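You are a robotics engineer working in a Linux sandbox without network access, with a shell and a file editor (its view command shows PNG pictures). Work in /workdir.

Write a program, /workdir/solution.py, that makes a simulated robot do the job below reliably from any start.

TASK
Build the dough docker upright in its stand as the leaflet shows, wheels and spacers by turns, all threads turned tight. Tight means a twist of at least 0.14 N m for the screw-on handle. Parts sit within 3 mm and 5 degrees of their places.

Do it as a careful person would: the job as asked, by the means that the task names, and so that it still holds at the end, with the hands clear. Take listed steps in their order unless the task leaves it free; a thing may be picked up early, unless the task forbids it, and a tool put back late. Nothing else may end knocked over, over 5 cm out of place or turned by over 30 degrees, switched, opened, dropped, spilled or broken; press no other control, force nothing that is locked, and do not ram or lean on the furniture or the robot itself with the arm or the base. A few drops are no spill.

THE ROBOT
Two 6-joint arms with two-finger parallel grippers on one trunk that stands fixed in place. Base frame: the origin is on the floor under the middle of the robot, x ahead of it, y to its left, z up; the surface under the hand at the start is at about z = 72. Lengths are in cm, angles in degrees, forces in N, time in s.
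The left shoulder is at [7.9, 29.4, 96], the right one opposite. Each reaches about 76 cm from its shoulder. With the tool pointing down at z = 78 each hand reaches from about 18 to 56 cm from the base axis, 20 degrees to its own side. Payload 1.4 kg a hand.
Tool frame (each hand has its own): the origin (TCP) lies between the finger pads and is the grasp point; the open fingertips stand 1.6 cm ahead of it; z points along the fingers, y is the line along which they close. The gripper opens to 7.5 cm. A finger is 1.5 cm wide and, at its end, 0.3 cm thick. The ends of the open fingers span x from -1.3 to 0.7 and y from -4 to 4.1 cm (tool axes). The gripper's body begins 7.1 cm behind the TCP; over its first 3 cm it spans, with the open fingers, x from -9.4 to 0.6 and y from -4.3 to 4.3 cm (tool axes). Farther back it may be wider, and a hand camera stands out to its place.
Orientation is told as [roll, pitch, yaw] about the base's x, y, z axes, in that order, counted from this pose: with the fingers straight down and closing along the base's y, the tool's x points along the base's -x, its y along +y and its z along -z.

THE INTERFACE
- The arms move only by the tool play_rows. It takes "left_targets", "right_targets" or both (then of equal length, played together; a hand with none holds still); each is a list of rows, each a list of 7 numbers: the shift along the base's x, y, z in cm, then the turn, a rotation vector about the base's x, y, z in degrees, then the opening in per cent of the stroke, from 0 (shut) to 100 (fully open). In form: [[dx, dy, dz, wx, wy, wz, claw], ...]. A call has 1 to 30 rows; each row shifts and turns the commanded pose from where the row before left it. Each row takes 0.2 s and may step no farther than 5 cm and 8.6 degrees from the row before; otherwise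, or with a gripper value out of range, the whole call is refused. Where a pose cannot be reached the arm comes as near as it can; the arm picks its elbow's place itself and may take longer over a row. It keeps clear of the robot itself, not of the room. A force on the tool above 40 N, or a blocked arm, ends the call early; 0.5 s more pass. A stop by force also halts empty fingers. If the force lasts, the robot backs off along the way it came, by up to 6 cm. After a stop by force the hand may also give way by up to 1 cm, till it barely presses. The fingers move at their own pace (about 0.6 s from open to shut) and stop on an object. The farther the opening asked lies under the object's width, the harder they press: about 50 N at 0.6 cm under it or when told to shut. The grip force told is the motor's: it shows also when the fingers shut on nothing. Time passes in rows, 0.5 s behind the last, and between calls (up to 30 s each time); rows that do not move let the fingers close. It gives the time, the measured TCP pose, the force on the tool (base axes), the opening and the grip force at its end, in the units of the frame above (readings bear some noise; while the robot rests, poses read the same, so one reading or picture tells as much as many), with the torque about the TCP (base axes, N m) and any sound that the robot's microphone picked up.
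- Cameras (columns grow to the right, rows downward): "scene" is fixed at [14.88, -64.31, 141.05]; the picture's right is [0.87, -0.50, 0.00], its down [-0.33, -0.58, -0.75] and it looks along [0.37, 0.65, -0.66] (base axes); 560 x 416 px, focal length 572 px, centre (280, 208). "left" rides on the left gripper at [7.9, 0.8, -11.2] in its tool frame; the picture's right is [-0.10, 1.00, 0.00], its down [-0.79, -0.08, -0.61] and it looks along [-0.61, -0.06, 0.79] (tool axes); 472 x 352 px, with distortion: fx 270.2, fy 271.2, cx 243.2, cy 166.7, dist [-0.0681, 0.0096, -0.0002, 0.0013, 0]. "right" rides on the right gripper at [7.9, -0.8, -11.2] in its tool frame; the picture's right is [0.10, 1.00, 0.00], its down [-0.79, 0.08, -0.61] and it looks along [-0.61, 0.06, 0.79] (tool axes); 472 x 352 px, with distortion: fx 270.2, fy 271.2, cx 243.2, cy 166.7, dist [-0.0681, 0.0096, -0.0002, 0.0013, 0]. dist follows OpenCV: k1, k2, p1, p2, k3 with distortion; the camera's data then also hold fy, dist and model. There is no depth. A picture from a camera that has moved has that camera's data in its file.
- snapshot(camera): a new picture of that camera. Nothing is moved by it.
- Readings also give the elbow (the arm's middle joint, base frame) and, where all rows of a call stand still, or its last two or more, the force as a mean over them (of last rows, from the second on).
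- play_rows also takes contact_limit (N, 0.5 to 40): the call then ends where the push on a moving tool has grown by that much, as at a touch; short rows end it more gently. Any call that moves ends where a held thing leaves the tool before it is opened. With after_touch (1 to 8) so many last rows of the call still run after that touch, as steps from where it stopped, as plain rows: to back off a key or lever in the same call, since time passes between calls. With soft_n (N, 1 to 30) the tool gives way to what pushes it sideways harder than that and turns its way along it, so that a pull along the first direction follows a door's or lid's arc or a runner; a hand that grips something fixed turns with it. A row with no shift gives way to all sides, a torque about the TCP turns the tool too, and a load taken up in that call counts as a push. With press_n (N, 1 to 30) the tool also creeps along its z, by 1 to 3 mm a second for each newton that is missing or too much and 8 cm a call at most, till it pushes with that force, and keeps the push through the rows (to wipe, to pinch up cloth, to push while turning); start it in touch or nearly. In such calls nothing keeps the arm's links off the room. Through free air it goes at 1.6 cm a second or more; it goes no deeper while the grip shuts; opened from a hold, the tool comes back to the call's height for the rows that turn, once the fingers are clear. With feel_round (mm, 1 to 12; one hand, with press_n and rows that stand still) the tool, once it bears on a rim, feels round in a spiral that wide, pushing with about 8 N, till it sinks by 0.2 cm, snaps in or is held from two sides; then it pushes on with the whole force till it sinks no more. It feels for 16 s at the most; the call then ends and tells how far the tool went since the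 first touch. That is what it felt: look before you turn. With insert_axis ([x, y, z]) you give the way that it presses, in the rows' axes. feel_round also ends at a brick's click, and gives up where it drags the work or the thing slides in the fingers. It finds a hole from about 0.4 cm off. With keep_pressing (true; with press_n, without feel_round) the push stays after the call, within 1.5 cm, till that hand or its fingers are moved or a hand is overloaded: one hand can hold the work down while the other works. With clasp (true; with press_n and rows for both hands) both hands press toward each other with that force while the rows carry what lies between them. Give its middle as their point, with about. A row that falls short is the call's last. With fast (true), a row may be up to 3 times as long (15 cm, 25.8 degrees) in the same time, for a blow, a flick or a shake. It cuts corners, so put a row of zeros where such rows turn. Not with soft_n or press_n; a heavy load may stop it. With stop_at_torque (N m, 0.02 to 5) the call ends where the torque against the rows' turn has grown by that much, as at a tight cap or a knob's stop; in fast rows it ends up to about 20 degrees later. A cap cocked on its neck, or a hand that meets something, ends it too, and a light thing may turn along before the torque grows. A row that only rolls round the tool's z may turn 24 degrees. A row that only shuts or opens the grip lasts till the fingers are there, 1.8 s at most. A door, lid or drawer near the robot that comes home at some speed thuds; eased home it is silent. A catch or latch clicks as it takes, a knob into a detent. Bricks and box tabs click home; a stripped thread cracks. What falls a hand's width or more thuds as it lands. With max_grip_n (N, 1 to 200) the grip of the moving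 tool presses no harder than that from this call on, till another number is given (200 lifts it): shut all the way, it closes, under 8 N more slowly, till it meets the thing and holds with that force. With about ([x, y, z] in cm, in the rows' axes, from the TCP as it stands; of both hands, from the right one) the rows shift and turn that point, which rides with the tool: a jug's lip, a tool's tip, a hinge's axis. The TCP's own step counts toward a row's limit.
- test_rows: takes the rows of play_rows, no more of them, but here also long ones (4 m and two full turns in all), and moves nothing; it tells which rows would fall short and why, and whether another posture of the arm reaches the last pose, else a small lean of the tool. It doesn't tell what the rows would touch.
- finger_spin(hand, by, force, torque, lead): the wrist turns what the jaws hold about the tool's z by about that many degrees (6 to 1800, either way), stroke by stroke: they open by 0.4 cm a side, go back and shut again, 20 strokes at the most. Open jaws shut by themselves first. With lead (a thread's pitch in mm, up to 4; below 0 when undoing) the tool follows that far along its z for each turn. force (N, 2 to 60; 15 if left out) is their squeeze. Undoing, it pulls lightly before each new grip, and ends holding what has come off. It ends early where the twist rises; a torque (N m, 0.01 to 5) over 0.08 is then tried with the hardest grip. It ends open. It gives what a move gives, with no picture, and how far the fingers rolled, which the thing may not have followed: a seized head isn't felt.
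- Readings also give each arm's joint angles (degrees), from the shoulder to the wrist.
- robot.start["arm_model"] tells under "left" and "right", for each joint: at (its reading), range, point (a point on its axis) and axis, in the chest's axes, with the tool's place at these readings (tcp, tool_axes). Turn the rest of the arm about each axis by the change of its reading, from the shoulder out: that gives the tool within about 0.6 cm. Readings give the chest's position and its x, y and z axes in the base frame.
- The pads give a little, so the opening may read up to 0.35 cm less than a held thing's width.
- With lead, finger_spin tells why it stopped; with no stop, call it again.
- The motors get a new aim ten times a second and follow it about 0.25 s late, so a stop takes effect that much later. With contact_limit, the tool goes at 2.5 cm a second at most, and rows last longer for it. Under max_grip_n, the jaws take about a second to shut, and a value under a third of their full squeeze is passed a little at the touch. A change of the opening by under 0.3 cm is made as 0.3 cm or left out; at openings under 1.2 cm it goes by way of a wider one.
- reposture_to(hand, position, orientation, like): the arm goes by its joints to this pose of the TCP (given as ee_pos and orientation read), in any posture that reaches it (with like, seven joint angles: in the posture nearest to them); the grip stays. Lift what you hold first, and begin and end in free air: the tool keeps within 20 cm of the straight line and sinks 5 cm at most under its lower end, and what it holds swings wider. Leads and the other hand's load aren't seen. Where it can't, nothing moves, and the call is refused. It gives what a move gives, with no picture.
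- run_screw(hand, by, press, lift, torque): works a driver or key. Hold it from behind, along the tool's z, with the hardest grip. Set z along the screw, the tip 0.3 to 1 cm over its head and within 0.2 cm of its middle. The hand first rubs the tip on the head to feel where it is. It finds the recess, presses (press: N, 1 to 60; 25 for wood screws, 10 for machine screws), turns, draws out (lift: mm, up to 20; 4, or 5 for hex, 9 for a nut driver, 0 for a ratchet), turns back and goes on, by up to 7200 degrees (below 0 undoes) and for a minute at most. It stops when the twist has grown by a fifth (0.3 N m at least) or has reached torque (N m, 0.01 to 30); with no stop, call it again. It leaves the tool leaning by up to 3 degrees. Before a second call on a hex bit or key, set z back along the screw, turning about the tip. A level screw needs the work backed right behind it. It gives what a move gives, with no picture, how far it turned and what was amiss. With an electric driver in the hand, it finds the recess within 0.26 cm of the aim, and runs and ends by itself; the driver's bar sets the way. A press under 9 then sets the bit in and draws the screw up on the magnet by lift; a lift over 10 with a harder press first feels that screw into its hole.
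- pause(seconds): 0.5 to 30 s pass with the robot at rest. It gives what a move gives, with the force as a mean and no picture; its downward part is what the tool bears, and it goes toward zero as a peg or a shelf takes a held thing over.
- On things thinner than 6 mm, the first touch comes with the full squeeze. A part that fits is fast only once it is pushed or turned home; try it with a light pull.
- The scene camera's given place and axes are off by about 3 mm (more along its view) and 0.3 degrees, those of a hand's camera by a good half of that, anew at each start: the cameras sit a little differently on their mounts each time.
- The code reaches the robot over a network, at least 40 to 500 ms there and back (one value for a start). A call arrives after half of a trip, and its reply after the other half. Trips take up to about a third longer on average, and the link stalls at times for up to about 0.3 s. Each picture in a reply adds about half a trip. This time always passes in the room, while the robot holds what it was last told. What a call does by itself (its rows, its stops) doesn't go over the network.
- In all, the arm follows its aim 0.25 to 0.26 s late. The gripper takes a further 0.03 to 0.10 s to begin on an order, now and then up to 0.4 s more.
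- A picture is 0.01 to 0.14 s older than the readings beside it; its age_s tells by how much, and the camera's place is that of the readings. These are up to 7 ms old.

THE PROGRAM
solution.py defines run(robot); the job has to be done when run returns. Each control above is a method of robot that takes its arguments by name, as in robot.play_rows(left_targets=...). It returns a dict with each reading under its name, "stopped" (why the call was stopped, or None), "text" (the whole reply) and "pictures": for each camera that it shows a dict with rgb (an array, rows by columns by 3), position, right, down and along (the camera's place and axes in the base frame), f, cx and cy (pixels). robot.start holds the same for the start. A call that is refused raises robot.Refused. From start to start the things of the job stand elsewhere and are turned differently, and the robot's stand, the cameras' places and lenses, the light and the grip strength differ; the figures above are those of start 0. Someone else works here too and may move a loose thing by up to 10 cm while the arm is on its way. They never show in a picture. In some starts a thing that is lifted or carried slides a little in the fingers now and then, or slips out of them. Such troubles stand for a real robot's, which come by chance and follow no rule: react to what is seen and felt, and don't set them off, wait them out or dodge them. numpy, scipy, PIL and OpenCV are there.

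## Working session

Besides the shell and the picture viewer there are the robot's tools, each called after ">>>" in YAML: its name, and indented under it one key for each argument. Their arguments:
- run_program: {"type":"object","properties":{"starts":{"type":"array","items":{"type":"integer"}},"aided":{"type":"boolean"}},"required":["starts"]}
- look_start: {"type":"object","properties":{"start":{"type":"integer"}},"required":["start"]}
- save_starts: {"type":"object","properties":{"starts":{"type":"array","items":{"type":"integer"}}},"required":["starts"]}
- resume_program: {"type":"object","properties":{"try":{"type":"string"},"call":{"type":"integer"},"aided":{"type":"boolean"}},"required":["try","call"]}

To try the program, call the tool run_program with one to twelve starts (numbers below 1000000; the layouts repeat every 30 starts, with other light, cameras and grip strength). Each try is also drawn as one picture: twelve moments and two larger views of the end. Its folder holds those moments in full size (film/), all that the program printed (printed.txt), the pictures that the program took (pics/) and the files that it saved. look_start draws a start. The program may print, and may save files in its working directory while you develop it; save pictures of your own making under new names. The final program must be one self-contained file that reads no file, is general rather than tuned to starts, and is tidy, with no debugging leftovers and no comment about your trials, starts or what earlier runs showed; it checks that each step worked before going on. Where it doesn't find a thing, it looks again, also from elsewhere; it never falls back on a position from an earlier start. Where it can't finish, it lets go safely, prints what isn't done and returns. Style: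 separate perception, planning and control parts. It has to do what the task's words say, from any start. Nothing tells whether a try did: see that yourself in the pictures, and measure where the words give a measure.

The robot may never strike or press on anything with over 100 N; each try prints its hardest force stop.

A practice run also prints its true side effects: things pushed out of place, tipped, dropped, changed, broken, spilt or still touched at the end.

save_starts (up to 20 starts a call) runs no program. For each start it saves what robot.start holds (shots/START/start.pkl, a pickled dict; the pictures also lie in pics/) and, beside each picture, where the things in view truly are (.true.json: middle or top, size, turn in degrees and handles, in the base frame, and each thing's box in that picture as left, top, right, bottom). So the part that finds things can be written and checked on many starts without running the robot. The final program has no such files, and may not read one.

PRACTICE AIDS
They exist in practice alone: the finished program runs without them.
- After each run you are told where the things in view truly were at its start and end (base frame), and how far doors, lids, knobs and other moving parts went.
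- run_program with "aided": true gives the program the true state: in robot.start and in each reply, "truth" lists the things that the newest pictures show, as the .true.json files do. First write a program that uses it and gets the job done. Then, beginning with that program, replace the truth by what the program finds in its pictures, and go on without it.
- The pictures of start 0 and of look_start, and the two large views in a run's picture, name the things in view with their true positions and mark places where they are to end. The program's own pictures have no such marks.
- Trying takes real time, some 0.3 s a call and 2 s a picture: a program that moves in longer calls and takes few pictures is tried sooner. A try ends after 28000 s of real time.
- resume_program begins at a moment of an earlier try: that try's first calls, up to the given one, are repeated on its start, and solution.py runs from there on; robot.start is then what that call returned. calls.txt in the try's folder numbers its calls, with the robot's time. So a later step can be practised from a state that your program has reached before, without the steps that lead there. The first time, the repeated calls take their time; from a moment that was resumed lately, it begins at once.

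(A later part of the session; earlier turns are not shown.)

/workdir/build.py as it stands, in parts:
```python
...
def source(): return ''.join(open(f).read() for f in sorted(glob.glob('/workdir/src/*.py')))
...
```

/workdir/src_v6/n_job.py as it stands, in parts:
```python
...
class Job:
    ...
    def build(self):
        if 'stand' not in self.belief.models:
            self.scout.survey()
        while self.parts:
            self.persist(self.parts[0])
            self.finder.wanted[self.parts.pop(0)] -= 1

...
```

```bash
cd /workdir && cat src/m_fitting.py src/n_job.py
```

```text
# ======================================================================================
# The job, part 3: fitting a held part, watched from the side by the other hand's camera.
# ======================================================================================

class Fitting:
    """One part, in one hand, on its way to its seat."""

    HOVER, CAUGHT = 0.35, 0.27

    def __init__(self, scout, hand, name):
        self.scout, self.mover, self.eyes = scout, scout.mover, scout.finder.eyes
        self.rig, self.planner, self.belief = scout.rig, scout.planner, scout.belief
        self.hand, self.name, self.model = hand, name, self.belief.models[name]
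        self.seat, self.axes = SEATS[self.model], None

    def foot(self):
        """The end of the part that goes in first, in tool axes."""
        return self.belief.values[self.name] @ self.seat.foot

    def offset(self):
        """Where that end is, seen from the seat's entry."""
        return (inverse(self.planner.entry(self.seat)) @ self.belief.place(self.hand) @ self.foot())[:3, 3]

    def tool_at(self, rise):
        """The tool's pose that has the part in line with its seat, so far over the entry."""
        entry, foot = self.planner.entry(self.seat), self.foot()
        angle = heading(entry[:3, :3].T @ self.axes @ foot[:3, 0])
        return entry @ shift(z=rise) @ turn(z=self.seat.key * round(angle / self.seat.key)) @ inverse(foot)

    def present(self):
        """Carry the part over its seat, make sure of where that is, and post the other camera."""
        for _ in range(3):
            tools, costs = self.planner.deliveries(self.hand, inverse(self.belief.values[self.name])[None], self.seat)
            for k in np.argsort(costs[0])[:min(4, np.isfinite(costs).sum())]:
                self.axes = tools[0, k, :3, :3]
                if self.mover.go(self.hand, self.tool_at(3.0 + self.model.slide)):
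                    break
            else:
                raise Misheld(f'the {self.model.kind} cannot be brought to its seat as it is held')
            self.belief.shake(self.name, [0.05, 0.02, 0.05, 0.3, 1, 0.3])
            aimed = self.planner.entry(self.seat)[:3, 3]
            picture = self.eyes.snap(self.hand)
            self.eyes.sight(picture, self.name)
            if not self.eyes.sight(picture, self.seat.base).seen:
                self.find_seat()
            if np.linalg.norm(self.planner.entry(self.seat)[:3, 3] - aimed) < 2:
                if self.post_watcher():
                    return
                self.find_seat()
        raise Setback(f'the {self.model.kind} and its seat cannot be seen together')

    def find_seat(self):
        self.scout.look_at(other(self.hand), self.belief.spot('stand', [0, 0, 5]), 34, 40)

    def sweep(self):
        """Poses that the holding tool will pass through."""
        return [self.tool_at(0), self.tool_at(-self.seat.depth)]

    def post_watcher(self):
        """Set the other hand's camera so that it looks across the holding fingers. Tells whether it sees both parts."""
        watcher, seat, tool = other(self.hand), self.seat, self.belief.place(self.hand)
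        self.rig.preset_fingers(watcher, STROKE)
        avoid = [block for joints in self.rig.kinematics[self.hand].solve(self.sweep()) if np.isfinite(joints).all()
                 for block in self.planner.arm_blocks(self.hand, joints)]
        for across, distance in ((95, 1.0), (70, 1.2), (120, 1.4)):
            toward = heading(tool[:3, 2] - tool[:3, 0]) + side_of(self.hand) * across
            views = self.planner.viewpoints(watcher, self.planner.entry(seat)[:3, 3], seat.distance * distance, seat.dip, toward, avoid)
            if self.mover.visit(watcher, views):
                picture = self.eyes.snap(watcher)
                base, part = (self.eyes.sight(picture, name) for name in (seat.base, self.name))
                if base.gone or base.seen and part.seen:
                    return base.seen
        return False

    def watch(self, both=True):
        """Look from the side, and from behind. Tells whether the part was seen."""
        if both:
            return self.name in self.eyes.look_twice((other(self.hand), self.hand), self.name, self.seat.base)
        return self.name in self.eyes.look(other(self.hand), self.name, self.seat.base)

    def keep_in_sight(self, both=True):
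        if not self.watch(both) and not self.watch():
            self.give_up('is lost from sight')

    def touched(self):
        """Allow for what the two parts may have done to each other."""
        self.belief.shake(self.name, [0.03, 0.03, 0.03, 0.3, 1, 0.3])
        if self.seat.base == 'spindle':
            self.belief.loosen('spindle', [0, 0, 0, 0.3, 0.3, 0.3])

    def is_caught(self):
        return self.offset()[2] < -self.CAUGHT and np.linalg.norm(self.offset()[:2]) < 0.6

    def align(self):
        """Hover over the entry, so that lowering by the shoulder leads into it."""
        self.mover.straight(self.hand, self.tool_at(self.HOVER + 0.15))
        for attempt in range(7):
            entry = self.planner.entry(self.seat)[:3, 3]
            sinking = self.rig.point_slopes(self.hand, entry)[:, 1]
            foot = carry(self.belief.place(self.hand), self.foot()[:3, 3])
            target = entry + sinking / sinking[2] * np.clip(foot[2] - entry[2], self.HOVER - 0.1, self.HOVER + 0.1)
            if attempt > 1 and np.linalg.norm((foot - target)[:2]) < 0.09:
                return
            self.rig.trim(self.hand, self.foot()[:3, 3], target, 0.07)
            self.keep_in_sight()

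    def engage(self):
        """Get the part a little way into or onto its seat."""
        for _ in range(4):
            self.align()
            self.rig.lower(self.hand, self.foot()[:3, 3], self.offset()[2] + 0.75)
            self.touched()
            self.watch()
            if self.is_caught():
                return
            self.mover.straight(self.hand, self.tool_at(1.0))
            self.touched()
            self.watch()
        self.give_up('does not go onto its seat')

    def push(self, depth):
        """Go on to this depth. Where the part hangs, it is eased back and centred."""
        for _ in range(3):
            self.mover.straight(self.hand, self.tool_at(-depth), free=False, pace=0.6)
            self.touched()
            self.watch(both=False)
            if self.offset()[2] < 0.7 - depth:
                return True
            self.mover.straight(self.hand, self.tool_at(self.offset()[2] + 0.3), free=False)
        return False

    def give_up(self, reason):
        self.mover.straight(self.hand, self.tool_at(3.0 + self.model.slide), free=False, pace=1.0)
        raise Setback(f'the {self.model.kind} {reason}')


class Socketing(Fitting):
    """The spindle's square foot has next to no play in the stand, and no chamfer.

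    It is leant so that one corner dips into the socket, slid until that corner meets the socket's, and stood upright as it sinks.
    """

    LEAN, CAUGHT = 14.0, 0.45
    CORNERS = lift(rectangle(2, 2), 0)

    def leaning(self, corner, gap, depth, lean=LEAN, twist=0.0):
        """The tool's pose that has the foot's corner so far from the socket's two walls, and so deep."""
        entry = self.planner.entry(self.seat)
        low = pose(corner * (SOCKET / 2 - gap) - depth * UP, rotation(unit(np.cross(UP, corner)) * lean))
        return entry @ low @ turn(z=twist) @ shift(*(-corner * GRIP / 2)) @ inverse(entry) @ self.tool_at(0)

    def awkwardness(self, corner):
        joints = self.rig.kinematics[self.hand].solve([self.leaning(corner, 0.7, depth) for depth in (-1, 1)])
        strain = self.planner.strain(self.hand, joints).max()
        if np.isinf(strain):
            return strain
        return strain + FAR - self.planner.body_room(self.hand, joints, self.planner.obstacles(self.hand)).min()

    def steer(self, corner, gap, depth, tries):
        """Bring the low corner there. Gives by how much it is then seen to be off."""
        point = carry(inverse(self.tool_at(0)) @ self.planner.entry(self.seat), corner * GRIP / 2)
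        self.rig.trim(self.hand, point, carry(self.leaning(corner, gap, depth), point), 0.2, 0.06, tries)
        if gap < 0:
            self.touched()
        self.keep_in_sight(both=False)
        return np.linalg.norm(carry(self.belief.place(self.hand), point) - carry(self.leaning(corner, gap, depth), point))

    def enter(self, corner, twist):
        for depth in (-2.0, -0.5):
            self.mover.straight(self.hand, self.leaning(corner, 0.7, depth, twist=twist))
            self.keep_in_sight(both=depth < -1)
        if self.steer(corner, 0.65, -0.05, 3) > 0.6 or self.steer(corner, 0.6, 0.15, 2) > 0.6:
            return
        self.steer(corner, -0.15, 0.32, 1)
        self.steer(corner, -0.4, 0.45, 1)
        stages = zip((0.7, 0.9, 1.1, 1.2, 1.3, 1.4), self.LEAN * np.array([1, 0.85, 0.65, 0.45, 0.25, 0]))
        tools = [self.leaning(corner, -0.3, depth, lean, twist) for depth, lean in stages]
        self.rig.follow(self.hand, self.rig.kinematics[self.hand].solve(tools), free=False, pace=0.4)
        self.touched()
        self.watch(both=False)

    def corners(self):
        """The corners by which the foot may well be leant, the best first."""
        costs = [self.awkwardness(corner) for corner in self.CORNERS]
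        return [self.CORNERS[k] for k in np.argsort(costs) if costs[k] < min(min(costs) + 1, FAR + 3)]

    def sweep(self):
        return super().sweep() + [self.leaning(corner, 0.0, 1.0) for corner in self.corners()[:1]]

    def engage(self):
        """Later tries go by another corner, leave more to the eyes how the foot is turned, and turn it a little either way."""
        for corner, twist in zip(itertools.cycle(self.corners()), (0, 0, 3.5, -3.5, 7, -7)):
            self.enter(corner, twist)
            if self.is_caught():
                return
            self.mover.straight(self.hand, self.tool_at(2.0))
            self.touched()
            self.belief.loosen(self.name, [0, 0, 0, 0, 0, 2.5])
        self.give_up('does not go into the stand')


class Screwing:
    """Turns the engaged handle in quarter turns about the spindle, with a new grip for each."""

    PITCH = 0.125
    STIFF, RISING, TIGHT = 0.17, 0.25, 0.45

    def __init__(self, fitting):
        self.rig, self.belief, self.eyes, self.hand = fitting.rig, fitting.belief, fitting.eyes, fitting.hand
        self.axis, self.first = self.belief.place('spindle'), self.belief.place(self.hand)
        self.hold = inverse(self.first) @ self.axis @ self.on_axis()
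        self.feed, self.strokes = 0.0, 0

    def on_axis(self):
        """The handle's pose in the spindle's axes, brought in line with the thread."""
        mouth = self.belief.relative('handle', 'spindle')[0] @ MOUTH
        return shift(z=mouth[2, 3]) @ turn(z=heading(mouth[:3, 0])) @ inverse(MOUTH)

    def reckon(self):
        """Enter the handle anew: held about as at first, and on a spindle that may have been pushed about with its stand."""
        self.belief.put('handle', self.hold, [0.4, 0.1, 0.1, 3, 2, 2], self.hand)
        self.eyes.unsettle('stand')
        self.eyes.unsettle('spindle')
        self.belief.assume('handle', 'spindle', self.on_axis(), [99, 0.05, 0.05, 99, 0.7, 0.7])

    def angle(self):
        return rotation_vector(inverse(self.axis) @ self.belief.place(self.hand) @ inverse(self.first) @ self.axis)[2]

    def swing_to(self, end, press=0.0, **options):
        start = self.angle()
        angles = np.linspace(start, end, 2 + int(abs(end - start) / 6.2))[1:]
        tools = [self.axis @ shift(z=-self.feed - press) @ turn(z=angle) @ inverse(self.axis) @ self.first for angle in angles]
        return self.rig.follow(self.hand, self.rig.kinematics[self.hand].solve(tools), **options)

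    def regrip(self, angle):
        self.rig.set_fingers(self.hand, 5.5)
        self.swing_to(angle)
        if not self.rig.grip(self.hand, HANDLE.width):
            raise Dropped('the handle is no longer on the spindle')

    def creep(self):
        """Turn on in small steps, and tell whether the twist grows to well over what counts as tight."""
        for angle in self.angle() - 1.5 * np.arange(1, 11):
            self.swing_to(angle, 0.05, free=False)
            if self.rig.twist(self.hand) > self.TIGHT:
                return True
        return False

    def tighten(self, strokes):
        """Tells whether the handle came tight within so many strokes. Once the twist rises, a fast one would drag the stand round."""
        stiff = False
        for _ in range(strokes):
            for _ in range(3):
                if stiff and self.creep():
                    return True
                through = self.angle() < -QUARTER or self.swing_to(-QUARTER, 0.05, free=False, stop_at_torque=self.RISING)
                stiff = not through or self.rig.twist(self.hand) > self.STIFF
                if through:
                    break
            self.strokes += 1
            self.feed = min(self.feed + self.PITCH / 4, TIP - SHOULDER - 0.45)
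            self.regrip(0.0)
        return False

    def undo(self):
        self.swing_to(0.0, free=False)
        for _ in range(self.strokes + 1):
            self.regrip(-QUARTER)
            self.feed = max(self.feed - self.PITCH / 4, 0.0)
            self.swing_to(0.0, free=False)


# ======================================================================================
# The job, part 4: its steps, in the leaflet's order.
# ======================================================================================

class Job:
    TRIES = 7

    def __init__(self, robot):
        self.rig = Rig(robot)
        self.belief, self.eyes = self.rig.belief, Eyes(self.rig)
        self.planner, self.finder = Planner(self.belief, self.rig.openings), Finder(self.eyes)
        self.mover = Mover(self.rig, self.planner)
        self.scout = Scout(self.mover, self.finder)
        self.picker = Picker(self.scout)
        self.parts, self.count = [SPINDLE, *RINGS, HANDLE], 0

    def build(self):
        if 'stand' not in self.belief.models:
            self.scout.survey()
        while self.parts:
            self.persist(self.parts[0])
            self.finder.wanted[self.parts.pop(0)] -= 1

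    def held(self):
        return next(((hand, name) for hand in HANDS for name in self.planner.held_by(hand)), None)

    def persist(self, model):
        """Fit one part, starting over after each setback."""
        anew = False
        for attempt in range(self.TRIES):
            try:
                if self.held() and anew and model is not SPINDLE:
                    self.picker.lay_down(*self.held(), SEATS[model])
                if not self.held():
                    self.picker.take(model)
                fitting = (Socketing if model is SPINDLE else Fitting)(self.scout, *self.held())
                fitting.present()
                fitting.engage()
                {SPINDLE: self.seat_spindle, HANDLE: self.screw_handle}.get(model, self.seat_ring)(fitting)
                return
            except Setback as setback:
                print(f'{setback}.')
                anew = isinstance(setback, Misheld) or attempt % 2 == 1
                if isinstance(setback, Dropped) and self.fell_into_place(model):
                    return
        raise Setback(f'the {model.kind} could not be fitted')

    def clear_hands(self):
        """Park both hands. One that is hemmed in waits for the other."""
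        hands = sorted(HANDS, key=lambda hand: -np.linalg.norm(self.belief.spot(hand)[:2] - self.belief.spot('stand')[:2]))
        for hand in hands + hands[:1]:
            self.mover.park(hand)

    def fell_into_place(self, model):
        """After a part has slipped: take the hand away, and see whether the part went to its seat by itself."""
        hand, name = self.held()
        seat = SEATS[model]
        off = (inverse(self.planner.entry(seat)) @ self.belief.place(name) @ seat.foot)[:3, 3]
        self.finder.lose(name)
        if np.linalg.norm(off[:2]) < 3 and model is not HANDLE:
            self.mover.draw_back(hand, model.width + 2)
            self.clear_hands()
            return self.spindle_stands(hand) if model is SPINDLE else self.ring_is_on(model, hand, 0.0)
        self.mover.draw_back(hand, STROKE)
        self.clear_hands()
        return False

    def shows(self, name, hand, height):
        """Whether a part of the docker is seen in its place, from where a hand is or from elsewhere."""
        if name in self.eyes.look(hand, 'stand', 'spindle', name):
            return True
        for looker in (other(hand), hand):
            views = self.planner.viewpoints(looker, self.belief.spot('stand', [0, 0, height]), 20, 30)
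            if self.mover.visit(looker, views) and name in self.eyes.look(looker, 'stand', 'spindle', name):
                return True
            self.mover.park(looker)
        return False

    def spindle_stands(self, hand):
        self.belief.put('spindle', shift(z=SOCKET_FLOOR), [0.05, 0.05, 0.05, 0.7, 0.7, 1], 'stand', SPINDLE)
        if self.shows('spindle', hand, 12):
            return True
        self.finder.lose('spindle')
        return False

    def seat_spindle(self, fitting):
        if not fitting.push(SOCKET_DEPTH + 0.3) and fitting.offset()[2] > -2.5:
            fitting.give_up('jams in the stand')
        self.belief.attach('spindle', 'stand')
        self.mover.draw_back(fitting.hand, 4.0)
        if not self.spindle_stands(fitting.hand):
            raise Setback('the spindle is not seen in the stand')
        self.clear_hands()

    def ring_is_on(self, ring, hand, spin):
        """See whether one more ring lies on the stack; if so it counts as part of the spindle from now on."""
        height = stack_top(self.count) + ring.height / 2
        self.belief.put('top ring', shift(z=height) @ turn(z=spin), [0.03, 0.03, 0.08, 0.5, 0.5, 10], 'spindle', ring)
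        seen = self.shows('top ring', hand, SOCKET_FLOOR + height)
        self.belief.forget('top ring')
        if seen:
            self.count += 1
            self.belief.models['spindle'] = spindle_model(self.count)
        return seen

    def seat_ring(self, fitting):
        room = DEEPEST / max(-fitting.axes[2, 2], 0.8)
        depth = min(room, TIP - stack_top(self.count) - 0.3)
        if not fitting.push(2.5):
            fitting.give_up('hangs on the shoulder of the spindle')
        if depth > 3:
            fitting.push(depth)
        spin = heading(self.belief.relative(fitting.name, 'spindle')[0][:3, 0])
        self.finder.lose(fitting.name)
        self.mover.draw_back(fitting.hand, fitting.model.width + 1.5)
        self.belief.loosen('spindle', [0, 0, 0, 0.5, 0.5, 0.5])
        if not self.ring_is_on(fitting.model, fitting.hand, spin):
            raise Setback(f'the {fitting.model.kind} is not seen on the stack')
        self.finder.last_seen.pop(fitting.model)
        self.clear_hands()

    def screw_handle(self, fitting):
        screwing, watcher = Screwing(fitting), other(fitting.hand)
        for _ in range(3):
            before = fitting.offset()[2]
            if not self.mover.park(watcher, wide=True):
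                fitting.give_up('has no room to be turned')
            tight = screwing.tighten(30)
            screwing.reckon()
            fitting.post_watcher()
            fitting.watch()
            height = fitting.offset()[2]
            if tight and height < SHOULDER - TIP + 0.38:
                break
            if tight or height > before - 0.15:
                self.mover.park(watcher, wide=True)
                screwing.undo()
                fitting.give_up('does not run down its thread')
        else:
            raise Setback('the handle does not come tight')
        self.belief.attach('handle', 'spindle')
        self.mover.draw_back(fitting.hand, STROKE)

    def let_go(self):
        """Lay down what a hand still holds, and take both hands away."""
        try:
            if self.held():
                self.picker.lay_down(*self.held())
        except Setback as setback:
            print(f'{setback}.')
        for hand in HANDS:
            self.mover.park(hand)


def run(robot):
    job = Job(robot)
    try:
        job.build()
    except (Setback, robot.Refused, np.linalg.LinAlgError) as trouble:
        print(f'Not done: {trouble}. Still to fit: {", ".join(part.kind for part in job.parts)}.')
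    job.let_go()
```

```bash
cd /workdir && cp -r src src_v7 && cat devkit.py && python3 - <<'E'
import ast,re,collections,build
s=build.source()
t=ast.parse(s)
defs=set()
for n in ast.walk(t):
    if isinstance(n,(ast.FunctionDef,ast.ClassDef)): defs.add(n.name)
    if isinstance(n,ast.Name) and isinstance(n.ctx,ast.Store): defs.add(n.id)
    if isinstance(n,ast.Attribute) and isinstance(n.ctx,ast.Store): defs.add(n.attr)
    if isinstance(n,ast.arg): defs.add(n.arg)
uses=collections.Counter()
for n in ast.walk(t):
    if isinstance(n,ast.Name) and isinstance(n.ctx,ast.Load): uses[n.id]+=1
    if isinstance(n,ast.Attribute) and isinstance(n.ctx,ast.Load): uses[n.attr]+=1
print([d for d in defs if not uses[d]])
L=s.split('\n')
print(collections.Counter(len(l)//10*10 for l in L if len(l)>100))
E
python3 -m pyflakes --version; which flake8 pylint black
```

```text
# ---------------------------------------------------------------- development kit
import io,pickle,sys,time,base64,zlib,traceback
np.set_printoptions(precision=2,suppress=True,linewidth=220)
LOGF=open('log.txt','w'); PICS=[]; DEV=dict(calls=0,truth=None,t=0,pic=None)
def log(*a): print('%4d %6.1f'%(DEV['calls'],DEV['t']),*a,file=LOGF,flush=True)
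_print=print
def say(*a): _print('[%d]'%DEV['calls'],*a); log('SAY',*a)
class Tap:
    def __init__(self,robot): self.robot,self.start,self.Refused=robot,robot.start,robot.Refused
    def __getattr__(self,name):
        def call(**k):
            r=getattr(self.robot,name)(**k); DEV['calls']+=1; DEV['t']=r.get('time_s',DEV['t'])
            if r.get('truth'): DEV['truth']=r['truth'] if isinstance(r['truth'],list) else r['truth']['things']
            if name=='snapshot': DEV['pic']=r['pictures'][k['camera']]
            for l in r['text'].split('\n'):
                if name!='snapshot' and l.strip() and not l.startswith(('left_','right_','chest','time_s','left joints','right joints','truth')):
                    (log if 'torque grew' in l else say)('TEXT',l[:200])
            return r
        return call
def after(cls,name,fn):
    f=getattr(cls,name)
    def g(self,*a,**k):
        r=f(self,*a,**k); fn(self,r,*a,**k); return r
    setattr(cls,name,g)
def before(cls,name,fn):
    f=getattr(cls,name)
    def g(self,*a,**k):
        fn(self,*a,**k); return f(self,*a,**k)
    setattr(cls,name,g)
NAMED={'STAND':STAND,'BOARD':BOARD,'WHEEL':WHEEL,'SPACER':SPACER,'SPINDLE':SPINDLE,'HANDLE':HANDLE,'HOLDER':HOLDER,'PEG':PEG}
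def plain(B):
    return dict(d={k:v for k,v in B.__dict__.items() if k not in('kinematics','models')},
        models={n:next((k for k,v in NAMED.items() if v is m),None) or sum(s.material in('red',None) for s in m.shape.solids) for n,m in B.models.items()})
def unplain(B,st):
    B.__dict__.update(st['d']); B.models={n:NAMED[k] if k in NAMED else spindle_model(k) for n,k in st['models'].items()}
def _snap(self,picture,camera):
    picture.n=DEV['calls']; picture.marks=[]; st=plain(self.belief); st['d']['covariance']=np.float32(st['d']['covariance'])
    data={k:v for k,v in DEV['pic'].items() if k!='rgb'}
    PICS.append(dict(n=picture.n,camera=camera,data=data,openings=dict(self.rig.openings),belief=pickle.dumps(st),marks=picture.marks,truth=DEV['truth']))
after(Eyes,'snap',_snap)
LAST=[]
after(Eyes,'match',lambda self,m,*a:LAST.append(m))
before(Eyes,'sight',lambda *a,**k:LAST.clear())
def _sight(self,s,picture,name,**k):
    m=max(LAST,key=lambda m:m.score)
    if m.outline.length>=25:
        log('   see',picture.camera[:-7],name,'ok' if s.seen else 'GONE' if s.gone else 'NO','/'.join('%.2f'%x.support for x in LAST),'len %d share %.2f surp %.0f'%(m.outline.length,m.outline.share,m.surprise),m.nudge)
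        picture.marks.append((name,np.float16(m.outline.pixels),s.seen))
after(Eyes,'sight',_sight)
after(Finder,'examine',lambda self,score,picture,model,point,angle:score>.45 and log('   find',model.kind,point,'%.2f'%score,'ok' if score>=self.SURE[model] else 'NO'))
def _follow(self,r,hand,postures,**k):
    if len(postures):
        e=self.belief.place(hand)[:3,3]-self.kinematics[hand].forward(np.reshape(postures,(-1,6))[-1])[:3,3]
        log('  go',sys._getframe(2).f_code.co_name,hand,self.belief.spot(hand),'miss',e,'F',np.array(self.reading[hand+'_contact_force']),'Tz',self.reading[hand+'_wrist_torque'][2],'w',self.openings[hand])
after(Rig,'follow',_follow)
after(Rig,'grip',lambda self,r,hand,w:log('  grip',hand,r,self.openings[hand]))
after(Mover,'visit',lambda self,r,hand,*a:r or log('  NOVISIT',hand,sys._getframe(2).f_code.co_name))
def true_of(word):
    return ' '.join('%s y%d t%d'%(x['centre'],x['yaw'],x['tilt']) for x in DEV['truth'] or () if x['name'].endswith(word))
before(Picker,'pick',lambda self,g,seat:log('PICK',g.name,g.hand,'cost %.2f'%g.cost,self.belief.spot(g.name),'slope %.0f'%angle_between(UP,self.belief.place(g.name)[:3,2]),'tilt %.0f'%angle_between(-UP,g.hold[:3,2]),'relay'*(not seat)))
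after(Picker,'pick',lambda self,g,*a:log('HELD',g.name,nudge_of(self.belief.values[g.name]@g.hold),self.belief.joint_error(g.hand)))
after(Fitting,'watch',lambda self,r,*a,**k:log(' OFF',sys._getframe(2).f_code.co_name,self.offset(),'tilt %.1f'%angle_between(self.planner.entry(self.seat)[:3,2],(self.belief.place(self.hand)@self.foot())[:3,2]),
    'yaw %.1f'%wrap(heading(self.belief.relative(self.name,self.seat.base)[0][:3,0]),90),self.belief.doubt(self.name,self.seat.base,self.seat.foot)[:3]))
for cls,name in((Scout,'survey'),(Scout,'views'),(Picker,'lay_down'),(Fitting,'present'),(Fitting,'engage'),(Job,'fell_into_place'),(Job,'shows'),(Screwing,'undo'),(Screwing,'creep')):
    before(cls,name,lambda self,*a,name=name:log(name.upper(),*[getattr(x,'kind',x) for x in a if isinstance(x,(str,Model))]))
after(Screwing,'tighten',lambda self,r,*a:log('TIGHTEN',r,self.strokes))
after(Scout,'survey',lambda self,r:log('MISSING',{m.kind:self.finder.missing(m) for m in Finder.COUNT if self.finder.missing(m)}))
def save(job,model):
    r=job.rig; name=lambda m:next(k for k,v in NAMED.items() if v is m)
    st=dict(B=plain(job.belief),rig={k:getattr(r,k) for k in('aim','openings','claw','sag','bands','grips')},start=DEV['start'],calls=DEV['calls'],count=job.count,parts=len(job.parts),
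        wanted={name(m):n for m,n in job.finder.wanted.items()},failed=job.planner.failed_grasps)
    pickle.dump(st,open('state_%d.pkl'%DEV['calls'],'wb')); log('STEP',model.kind,job.count)
before(Job,'persist',save)
_Job=Job
def Job(robot):
    if not STATE:
        DEV['start']={k:v for k,v in robot.start.items() if k!='truth'}; DEV['start']['pictures']={c:{**d,'rgb':np.zeros((4,4,3))} for c,d in robot.start['pictures'].items()}
        return _Job(robot)
    now=robot.start; DEV['start']=robot.start=STATE['start']; DEV['calls']=STATE['calls']; job=_Job(robot); r=job.rig; robot.start=now
    for k,v in STATE['rig'].items(): getattr(r,k,{}).update(v)
    unplain(job.belief,STATE['B']); job.count=STATE['count']; job.parts=job.parts[-STATE['parts']:]
    job.finder.wanted={NAMED[k]:n for k,n in STATE['wanted'].items()}; job.planner.failed_grasps=STATE['failed']; job.planner.keep_out=job.scout.far_wall()
    return job
_run=run
def run(robot):
    global print
    print=lambda *a,**k:_print(*a,**k) if k else say(*a)
    try: _run(Tap(robot))
    except Exception: say(traceback.format_exc()[-900:])
    finally: pickle.dump((DEV['start'],PICS),open('pics.pkl','wb')); say('END t',DEV['t'],'cpu %.0f'%time.process_time())
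['__init__', '_']
Counter({100: 106, 110: 83, 120: 44, 130: 21, 140: 2})
python3.13: No module named pyflakes
which: no flake8 in (/usr/local/sbin:/usr/local/bin:/usr/sbin:/usr/bin:/sbin:/bin)
which: no pylint in (/usr/local/sbin:/usr/local/bin:/usr/sbin:/usr/bin:/sbin:/bin)
which: no black in (/usr/local/sbin:/usr/local/bin:/usr/sbin:/usr/bin:/sbin:/bin)
```

```bash
cd /workdir && grep -n '\.ray(\|\.trim(\|\.examine(\|\.hunt(\|\.park(\|\.rise(\|draw_back(\|\.lower(\|\.rest\b\|\.creases\|\.look(' src/*.py | cut -c1-150; awk 'length>120{print FILENAME":"FNR": "$0}' src/*.py
```

```text
src/a_geometry.py:120:        self.material, self.creases = material, creases
src/a_geometry.py:127:        return Solid(carry(p, self.corners), self.material, self.creases)
src/d_edges.py:20:                crease = solid.creases and first @ second < 0.6
src/e_models.py:31:        self.rest, self.slide = (0.0, 2.5) if kind == 'spindle' else (height / 2, 0.0)
src/g_finder.py:156:                    self.examine(picture, model, point, angle)
src/h_planning.py:234:                spots.append([x, y, ground + model.rest])
src/h_planning.py:241:        costs += np.linalg.norm(places[:, :2, 3] - [38, 0.6 * belief.spot(name)[1]], axis=1) / 15 + (places[:, 2, 3] < TABLE + m
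src/j_mover.py:36:            self.park(idle, wide=True)
src/j_mover.py:45:    def draw_back(self, hand, opening):
src/k_scout.py:46:            self.mover.rise(hand, max(0.0, self.HEIGHT - self.belief.spot(hand)[2]))
src/k_scout.py:48:            self.mover.park(hand)
src/k_scout.py:51:            self.mover.park(hand)
src/k_scout.py:53:            self.hunt(model)
src/k_scout.py:57:            self.mover.park(hand)
src/k_scout.py:58:        self.hunt(BOARD, 2, needed=False)
src/k_scout.py:68:            self.mover.park(hand)
src/k_scout.py:71:            self.mover.park(hand)
src/k_scout.py:76:            self.mover.park(hand)
src/l_hands.py:22:        self.scout.hunt(model)
src/l_hands.py:29:                self.scout.hunt(model)
src/l_hands.py:61:                self.mover.park(grasp.hand)
src/l_hands.py:70:        if not self.eyes.look(hand, name) or not self.mover.straight(hand, self.tool_for(grasp, 0.3)):
src/l_hands.py:72:        self.rig.trim(hand, Gripper.CORNER, carry(self.tool_for(grasp), Gripper.CORNER), 0.15, 0.1)
src/l_hands.py:73:        self.eyes.look(hand, name)
src/l_hands.py:100:            self.mover.rise(hand, wanted - self.belief.spot(name)[2])
src/l_hands.py:101:            self.eyes.look(hand, name)
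src/l_hands.py:116:        self.rig.lower(hand, middle, self.belief.spot(name)[2] - place[2, 3] + 0.2)
src/l_hands.py:121:        self.mover.rise(hand, APPROACH + model.slide)
src/m_fitting.py:81:        return self.name in self.eyes.look(other(self.hand), self.name, self.seat.base)
src/m_fitting.py:106:            self.rig.trim(self.hand, self.foot()[:3, 3], target, 0.07)
src/m_fitting.py:113:            self.rig.lower(self.hand, self.foot()[:3, 3], self.offset()[2] + 0.75)
src/m_fitting.py:164:        self.rig.trim(self.hand, point, carry(self.leaning(corner, gap, depth), point), 0.2, 0.06, tries)
src/n_job.py:54:            self.mover.park(hand)
src/n_job.py:63:            self.mover.draw_back(hand, model.width + 2)
src/n_job.py:66:        self.mover.draw_back(hand, STROKE)
src/n_job.py:72:        if name in self.eyes.look(hand, 'stand', 'spindle', name):
src/n_job.py:76:            if self.mover.visit(looker, views) and name in self.eyes.look(looker, 'stand', 'spindle', name):
src/n_job.py:78:            self.mover.park(looker)
src/n_job.py:92:        self.mover.draw_back(fitting.hand, 4.0)
src/n_job.py:117:        self.mover.draw_back(fitting.hand, fitting.model.width + 1.5)
src/n_job.py:128:            if not self.mover.park(watcher, wide=True):
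src/n_job.py:138:                self.mover.park(watcher, wide=True)
src/n_job.py:144:        self.mover.draw_back(fitting.hand, STROKE)
src/n_job.py:154:            self.mover.park(hand)
src/b_kinematics.py:88:         """How many degrees lie between each posture and the nearest joint limit, less a reserve near singular postures."""
src/b_kinematics.py:89:         room = np.minimum(joints - self.range[:, 0], self.range[:, 1] - joints) - reserve * np.array([0, 0, 12, 0, 8, 0])
src/d_edges.py:9:          'wood': (0.8, 0.1, -0.7), 'yellow': (0, 1, -1), 'white': (1, 1, 1), 'dark': (-1, -1, -1), 'slate': (-1, -0.1, 0.5)}
src/d_edges.py:242:             for at in map(tuple, np.argwhere(scores >= np.maximum(ndimage.maximum_filter(scores, 7), 0.7 * scores.max()))):
src/e_models.py:77:     thread = stack([(circle(0.375), SHOULDER - 0.1), (circle(0.375), TIP - 0.07), (circle(0.29), TIP + 0.07)], 'plain', creases=False)
src/e_models.py:120:               loft((-3.2, -4.3, -4, 0, 1.5), (-5.2, -9.4, -4, 0, 2.4), (-7.2, -9.4, 0.65, 0, 2.5), (-5.4, -4, 0.65, 0, 2.5))]
src/f_belief.py:56:         """Add doubt that is given in the axes of the hand that holds a thing. The spindle hardly spins between the pads."""
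src/g_eyes.py:14:     UNREST = {'stand': [0.6, 0.6, 0, 0, 0, 3], 'spindle': [0.05, 0.05, 0.05, 1.5, 1.5, 0], 'wheel': [0.8, 0.8, 0.3, 6, 6, 5],
src/g_eyes.py:58:         middle, size = (outline.points.mean(0), np.linalg.norm(outline.pixels.std(0))) if outline.length else (np.zeros(3), 0)
src/g_eyes.py:68:         spots = [carry(inverse(belief.place(board)), belief.spot(name)) for board, model in belief.models.items() if model is BOARD]
src/g_eyes.py:69:         return belief.parents[name] is None and any(np.all(np.abs(spot[:2]) < BOARD.blocks[0].half[:2] - 1) for spot in spots)
src/g_eyes.py:126:         """The same from two sides. If the second picture shows that a thing has moved, the first is read anew with that in mind."""
src/g_finder.py:8:     """How a kind of thing looks from above: a patch at some height that stands out by a tint, or else by its roughness."""
src/g_finder.py:36:         known = cv2.remap(clear, u, v, cv2.INTER_NEAREST) * np.float32(local[..., 2] > 0.55 * np.linalg.norm(local, axis=-1))
src/g_finder.py:45:         peaks = np.argwhere(best >= np.maximum(ndimage.maximum_filter(best, int(min(1.5 * self.reach, 6) / self.cell)), self.least))
src/g_finder.py:109:         belief.put(name, inverse(belief.place(picture.camera)) @ place, [side, side, 0.01, 10, 10, spin], picture.camera, model)
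src/g_finder.py:148:         """Enter the missing things of one kind that a picture shows. On a white ground only its spikes give a wheel away."""
src/g_finder.py:153:                 candidates += [(point + UP * WHEEL_HEIGHT / 2, angle) for point, angle in self.SPIKES.candidates(*view, 5)]
src/g_finder.py:191:         """Take a picture and bring all things up to date by it. The stand shows first how the camera is truly tilted."""
src/g_finder.py:215:         """The holder keeps the spindle square to its board, which shows the turn far better. That board has a low peg, too."""
src/g_finder.py:219:             if BOARD.blocks[0].distance(place[:3, 3]) < 1 and np.linalg.norm(belief.spot('spindle') - belief.spot('holder')) < 1.5:
src/h_planning.py:36:     """For each tool pose: the least distance of these points of the tool from the blocks, less their margins; FAR at most."""
src/h_planning.py:91:         """The room round the arm behind its fingers. The robot also shuns its own body, by where it reads the arm to be."""
src/h_planning.py:92:         forward, model, read = self.kinematics[hand].forward, gripper_at(hand, STROKE), joints - self.belief.joint_error(hand)
src/h_planning.py:93:         real = np.minimum(self.link_room(hand, joints, blocks), room_round(model.body_skin, forward(joints), [*blocks, *OWN_BODY]))
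src/h_planning.py:94:         shunned = np.minimum(self.link_room(hand, read, OWN_BODY) - 0.3, room_round(model.body_skin, forward(read), OWN_BODY, model.margins))
src/h_planning.py:120:             options = [[a, goal] for a in (*middle, *first[:8], *last[:8])] + [[a, b, goal] for a, b in zip(first, last)]
src/h_planning.py:138:         tools = [pose(start[:3, 3] + way * k / count, rotation(turning * k / count) @ start[:3, :3]) for k in range(1, count + 1)]
src/h_planning.py:160:         yaw, tilt, away = grid(outward + np.arange(-100, 101, 10), np.arange(-35, 71, 5), distance * np.array([0.85, 1, 1.2, 1.45]))
src/h_planning.py:171:         """For each hold (rows) and each turn of the thing on its seat (columns): the tool's pose at the entry, and its cost."""
src/h_planning.py:173:         turned = np.array([turn(z=angle) @ inverse(seat.foot) for angle in range(0, 360, max(seat.key, 10))]) @ holds[:, None]
src/h_planning.py:223:         beyond = min((np.max(np.abs(carry(inverse(block.place), point))[:2] - block.half[:2]) for block in boards), default=0)
src/h_planning.py:229:         things = self.thing_blocks(thing for thing, kind in belief.models.items() if thing != name and kind is not BOARD)
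src/h_planning.py:241:         costs += np.linalg.norm(places[:, :2, 3] - [38, 0.6 * belief.spot(name)[1]], axis=1) / 15 + (places[:, 2, 3] < TABLE + model.rest + 0.5)
src/h_planning.py:259:             costs += [total[k] + self.strain(hand, self.kinematics[hand].solve(places @ holds[k])) for k in np.argsort(total)[:12]]
src/h_planning.py:265: # Where a thing goes: its foot enters the base at a height, turned by a multiple of key, and is led to a depth. The tool must be able
src/h_planning.py:266: # to make the moves from the entry, which may sweep near the robot's body. The other camera watches from a distance, looking down by dip.
src/h_planning.py:270: SEATS = {SPINDLE: Seat('stand', SOCKET_TOP, np.eye(4), 90, SOCKET_DEPTH, [shift(z=6), shift(z=-SOCKET_DEPTH)], False, 22, 20),
src/h_planning.py:271:          HANDLE: Seat('spindle', TIP, MOUTH, 1, 1.0, [shift(z=3.5), turn(z=-QUARTER / 2), turn(z=-QUARTER - 5)], True, 19, 10),
src/h_planning.py:272:          **{ring: Seat('spindle', TIP, shift(z=-ring.height / 2), 1, DEEPEST, [shift(z=3.5), shift(z=-DEEPEST - 0.6)], False, 19, 10)
src/h_planning.py:277:     """Tool poses in a thing's own axes by which it can be held, and how little each is liked. Steep ones don't do for a seat."""
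src/i_control.py:34:         self.kinematics = {hand: Kinematics(robot.start['arm_model'][hand], robot.start['chest position']) for hand in HANDS}
src/i_control.py:60:         position, orientation, joints = (self.reading[f'{hand}_{key}'] for key in ('ee_pos', 'orientation', 'joint angles'))
src/i_control.py:120:         done = self.play(hand, self.kinematics[hand].forward(np.array(commands)), travel=np.abs(steps).sum(0), **options)
src/i_control.py:139:             joints = max(([1, 3, 4], [1, 2, 4], [0, 1, 4], [0, 1, 2]), key=lambda three: min(np.linalg.norm(slopes[:, three], -2), 0.13))
src/i_control.py:150:         return self.follow(hand, between(self.belief.true_joints(hand), self.belief.true_joints(hand) + step, 0.4), free=False, **options)
src/j_mover.py:14:         """Go to the first of these postures to which there is a free path. Where the arm shies from the body, it goes on anew."""
src/j_mover.py:32:         near = self.planner.clearance(hand, np.array([goal, np.where(np.isnan(below), goal, below)]), self.planner.arm_blocks(idle))
src/j_mover.py:53:         tools = poses(np.column_stack([x, side_of(hand) * y, z]), tool_axes(0 * x + side_of(hand) * (50 if wide else 5), 0 * x + 5))
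src/j_mover.py:56:         return self.visit(hand, self.planner.free_postures(hand, tools, np.abs(y - (50 if wide else 35)) / 10 + np.abs(z - 101) / 4))
src/l_hands.py:90:             self.belief.values[name] = pose(lying[:3, 3], swing(lying[:3, 1], [0, np.sign(lying[1, 1]), 0]) @ lying[:3, :3])
src/m_fitting.py:69:             views = self.planner.viewpoints(watcher, self.planner.entry(seat)[:3, 3], seat.distance * distance, seat.dip, toward, avoid)
src/m_fitting.py:142:     It is leant so that one corner dips into the socket, slid until that corner meets the socket's, and stood upright as it sinks.
src/m_fitting.py:168:         return np.linalg.norm(carry(self.belief.place(self.hand), point) - carry(self.leaning(corner, gap, depth), point))
src/m_fitting.py:193:         """Later tries go by another corner, leave more to the eyes how the foot is turned, and turn it a little either way."""
src/m_fitting.py:222:         """Enter the handle anew: held about as at first, and on a spindle that may have been pushed about with its stand."""
src/m_fitting.py:234:         tools = [self.axis @ shift(z=-self.feed - press) @ turn(z=angle) @ inverse(self.axis) @ self.first for angle in angles]
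src/m_fitting.py:252:         """Tells whether the handle came tight within so many strokes. Once the twist rises, a fast one would drag the stand round."""
src/m_fitting.py:258:                 through = self.angle() < -QUARTER or self.swing_to(-QUARTER, 0.05, free=False, stop_at_torque=self.RISING)
src/n_job.py:52:         hands = sorted(HANDS, key=lambda hand: -np.linalg.norm(self.belief.spot(hand)[:2] - self.belief.spot('stand')[:2]))
```

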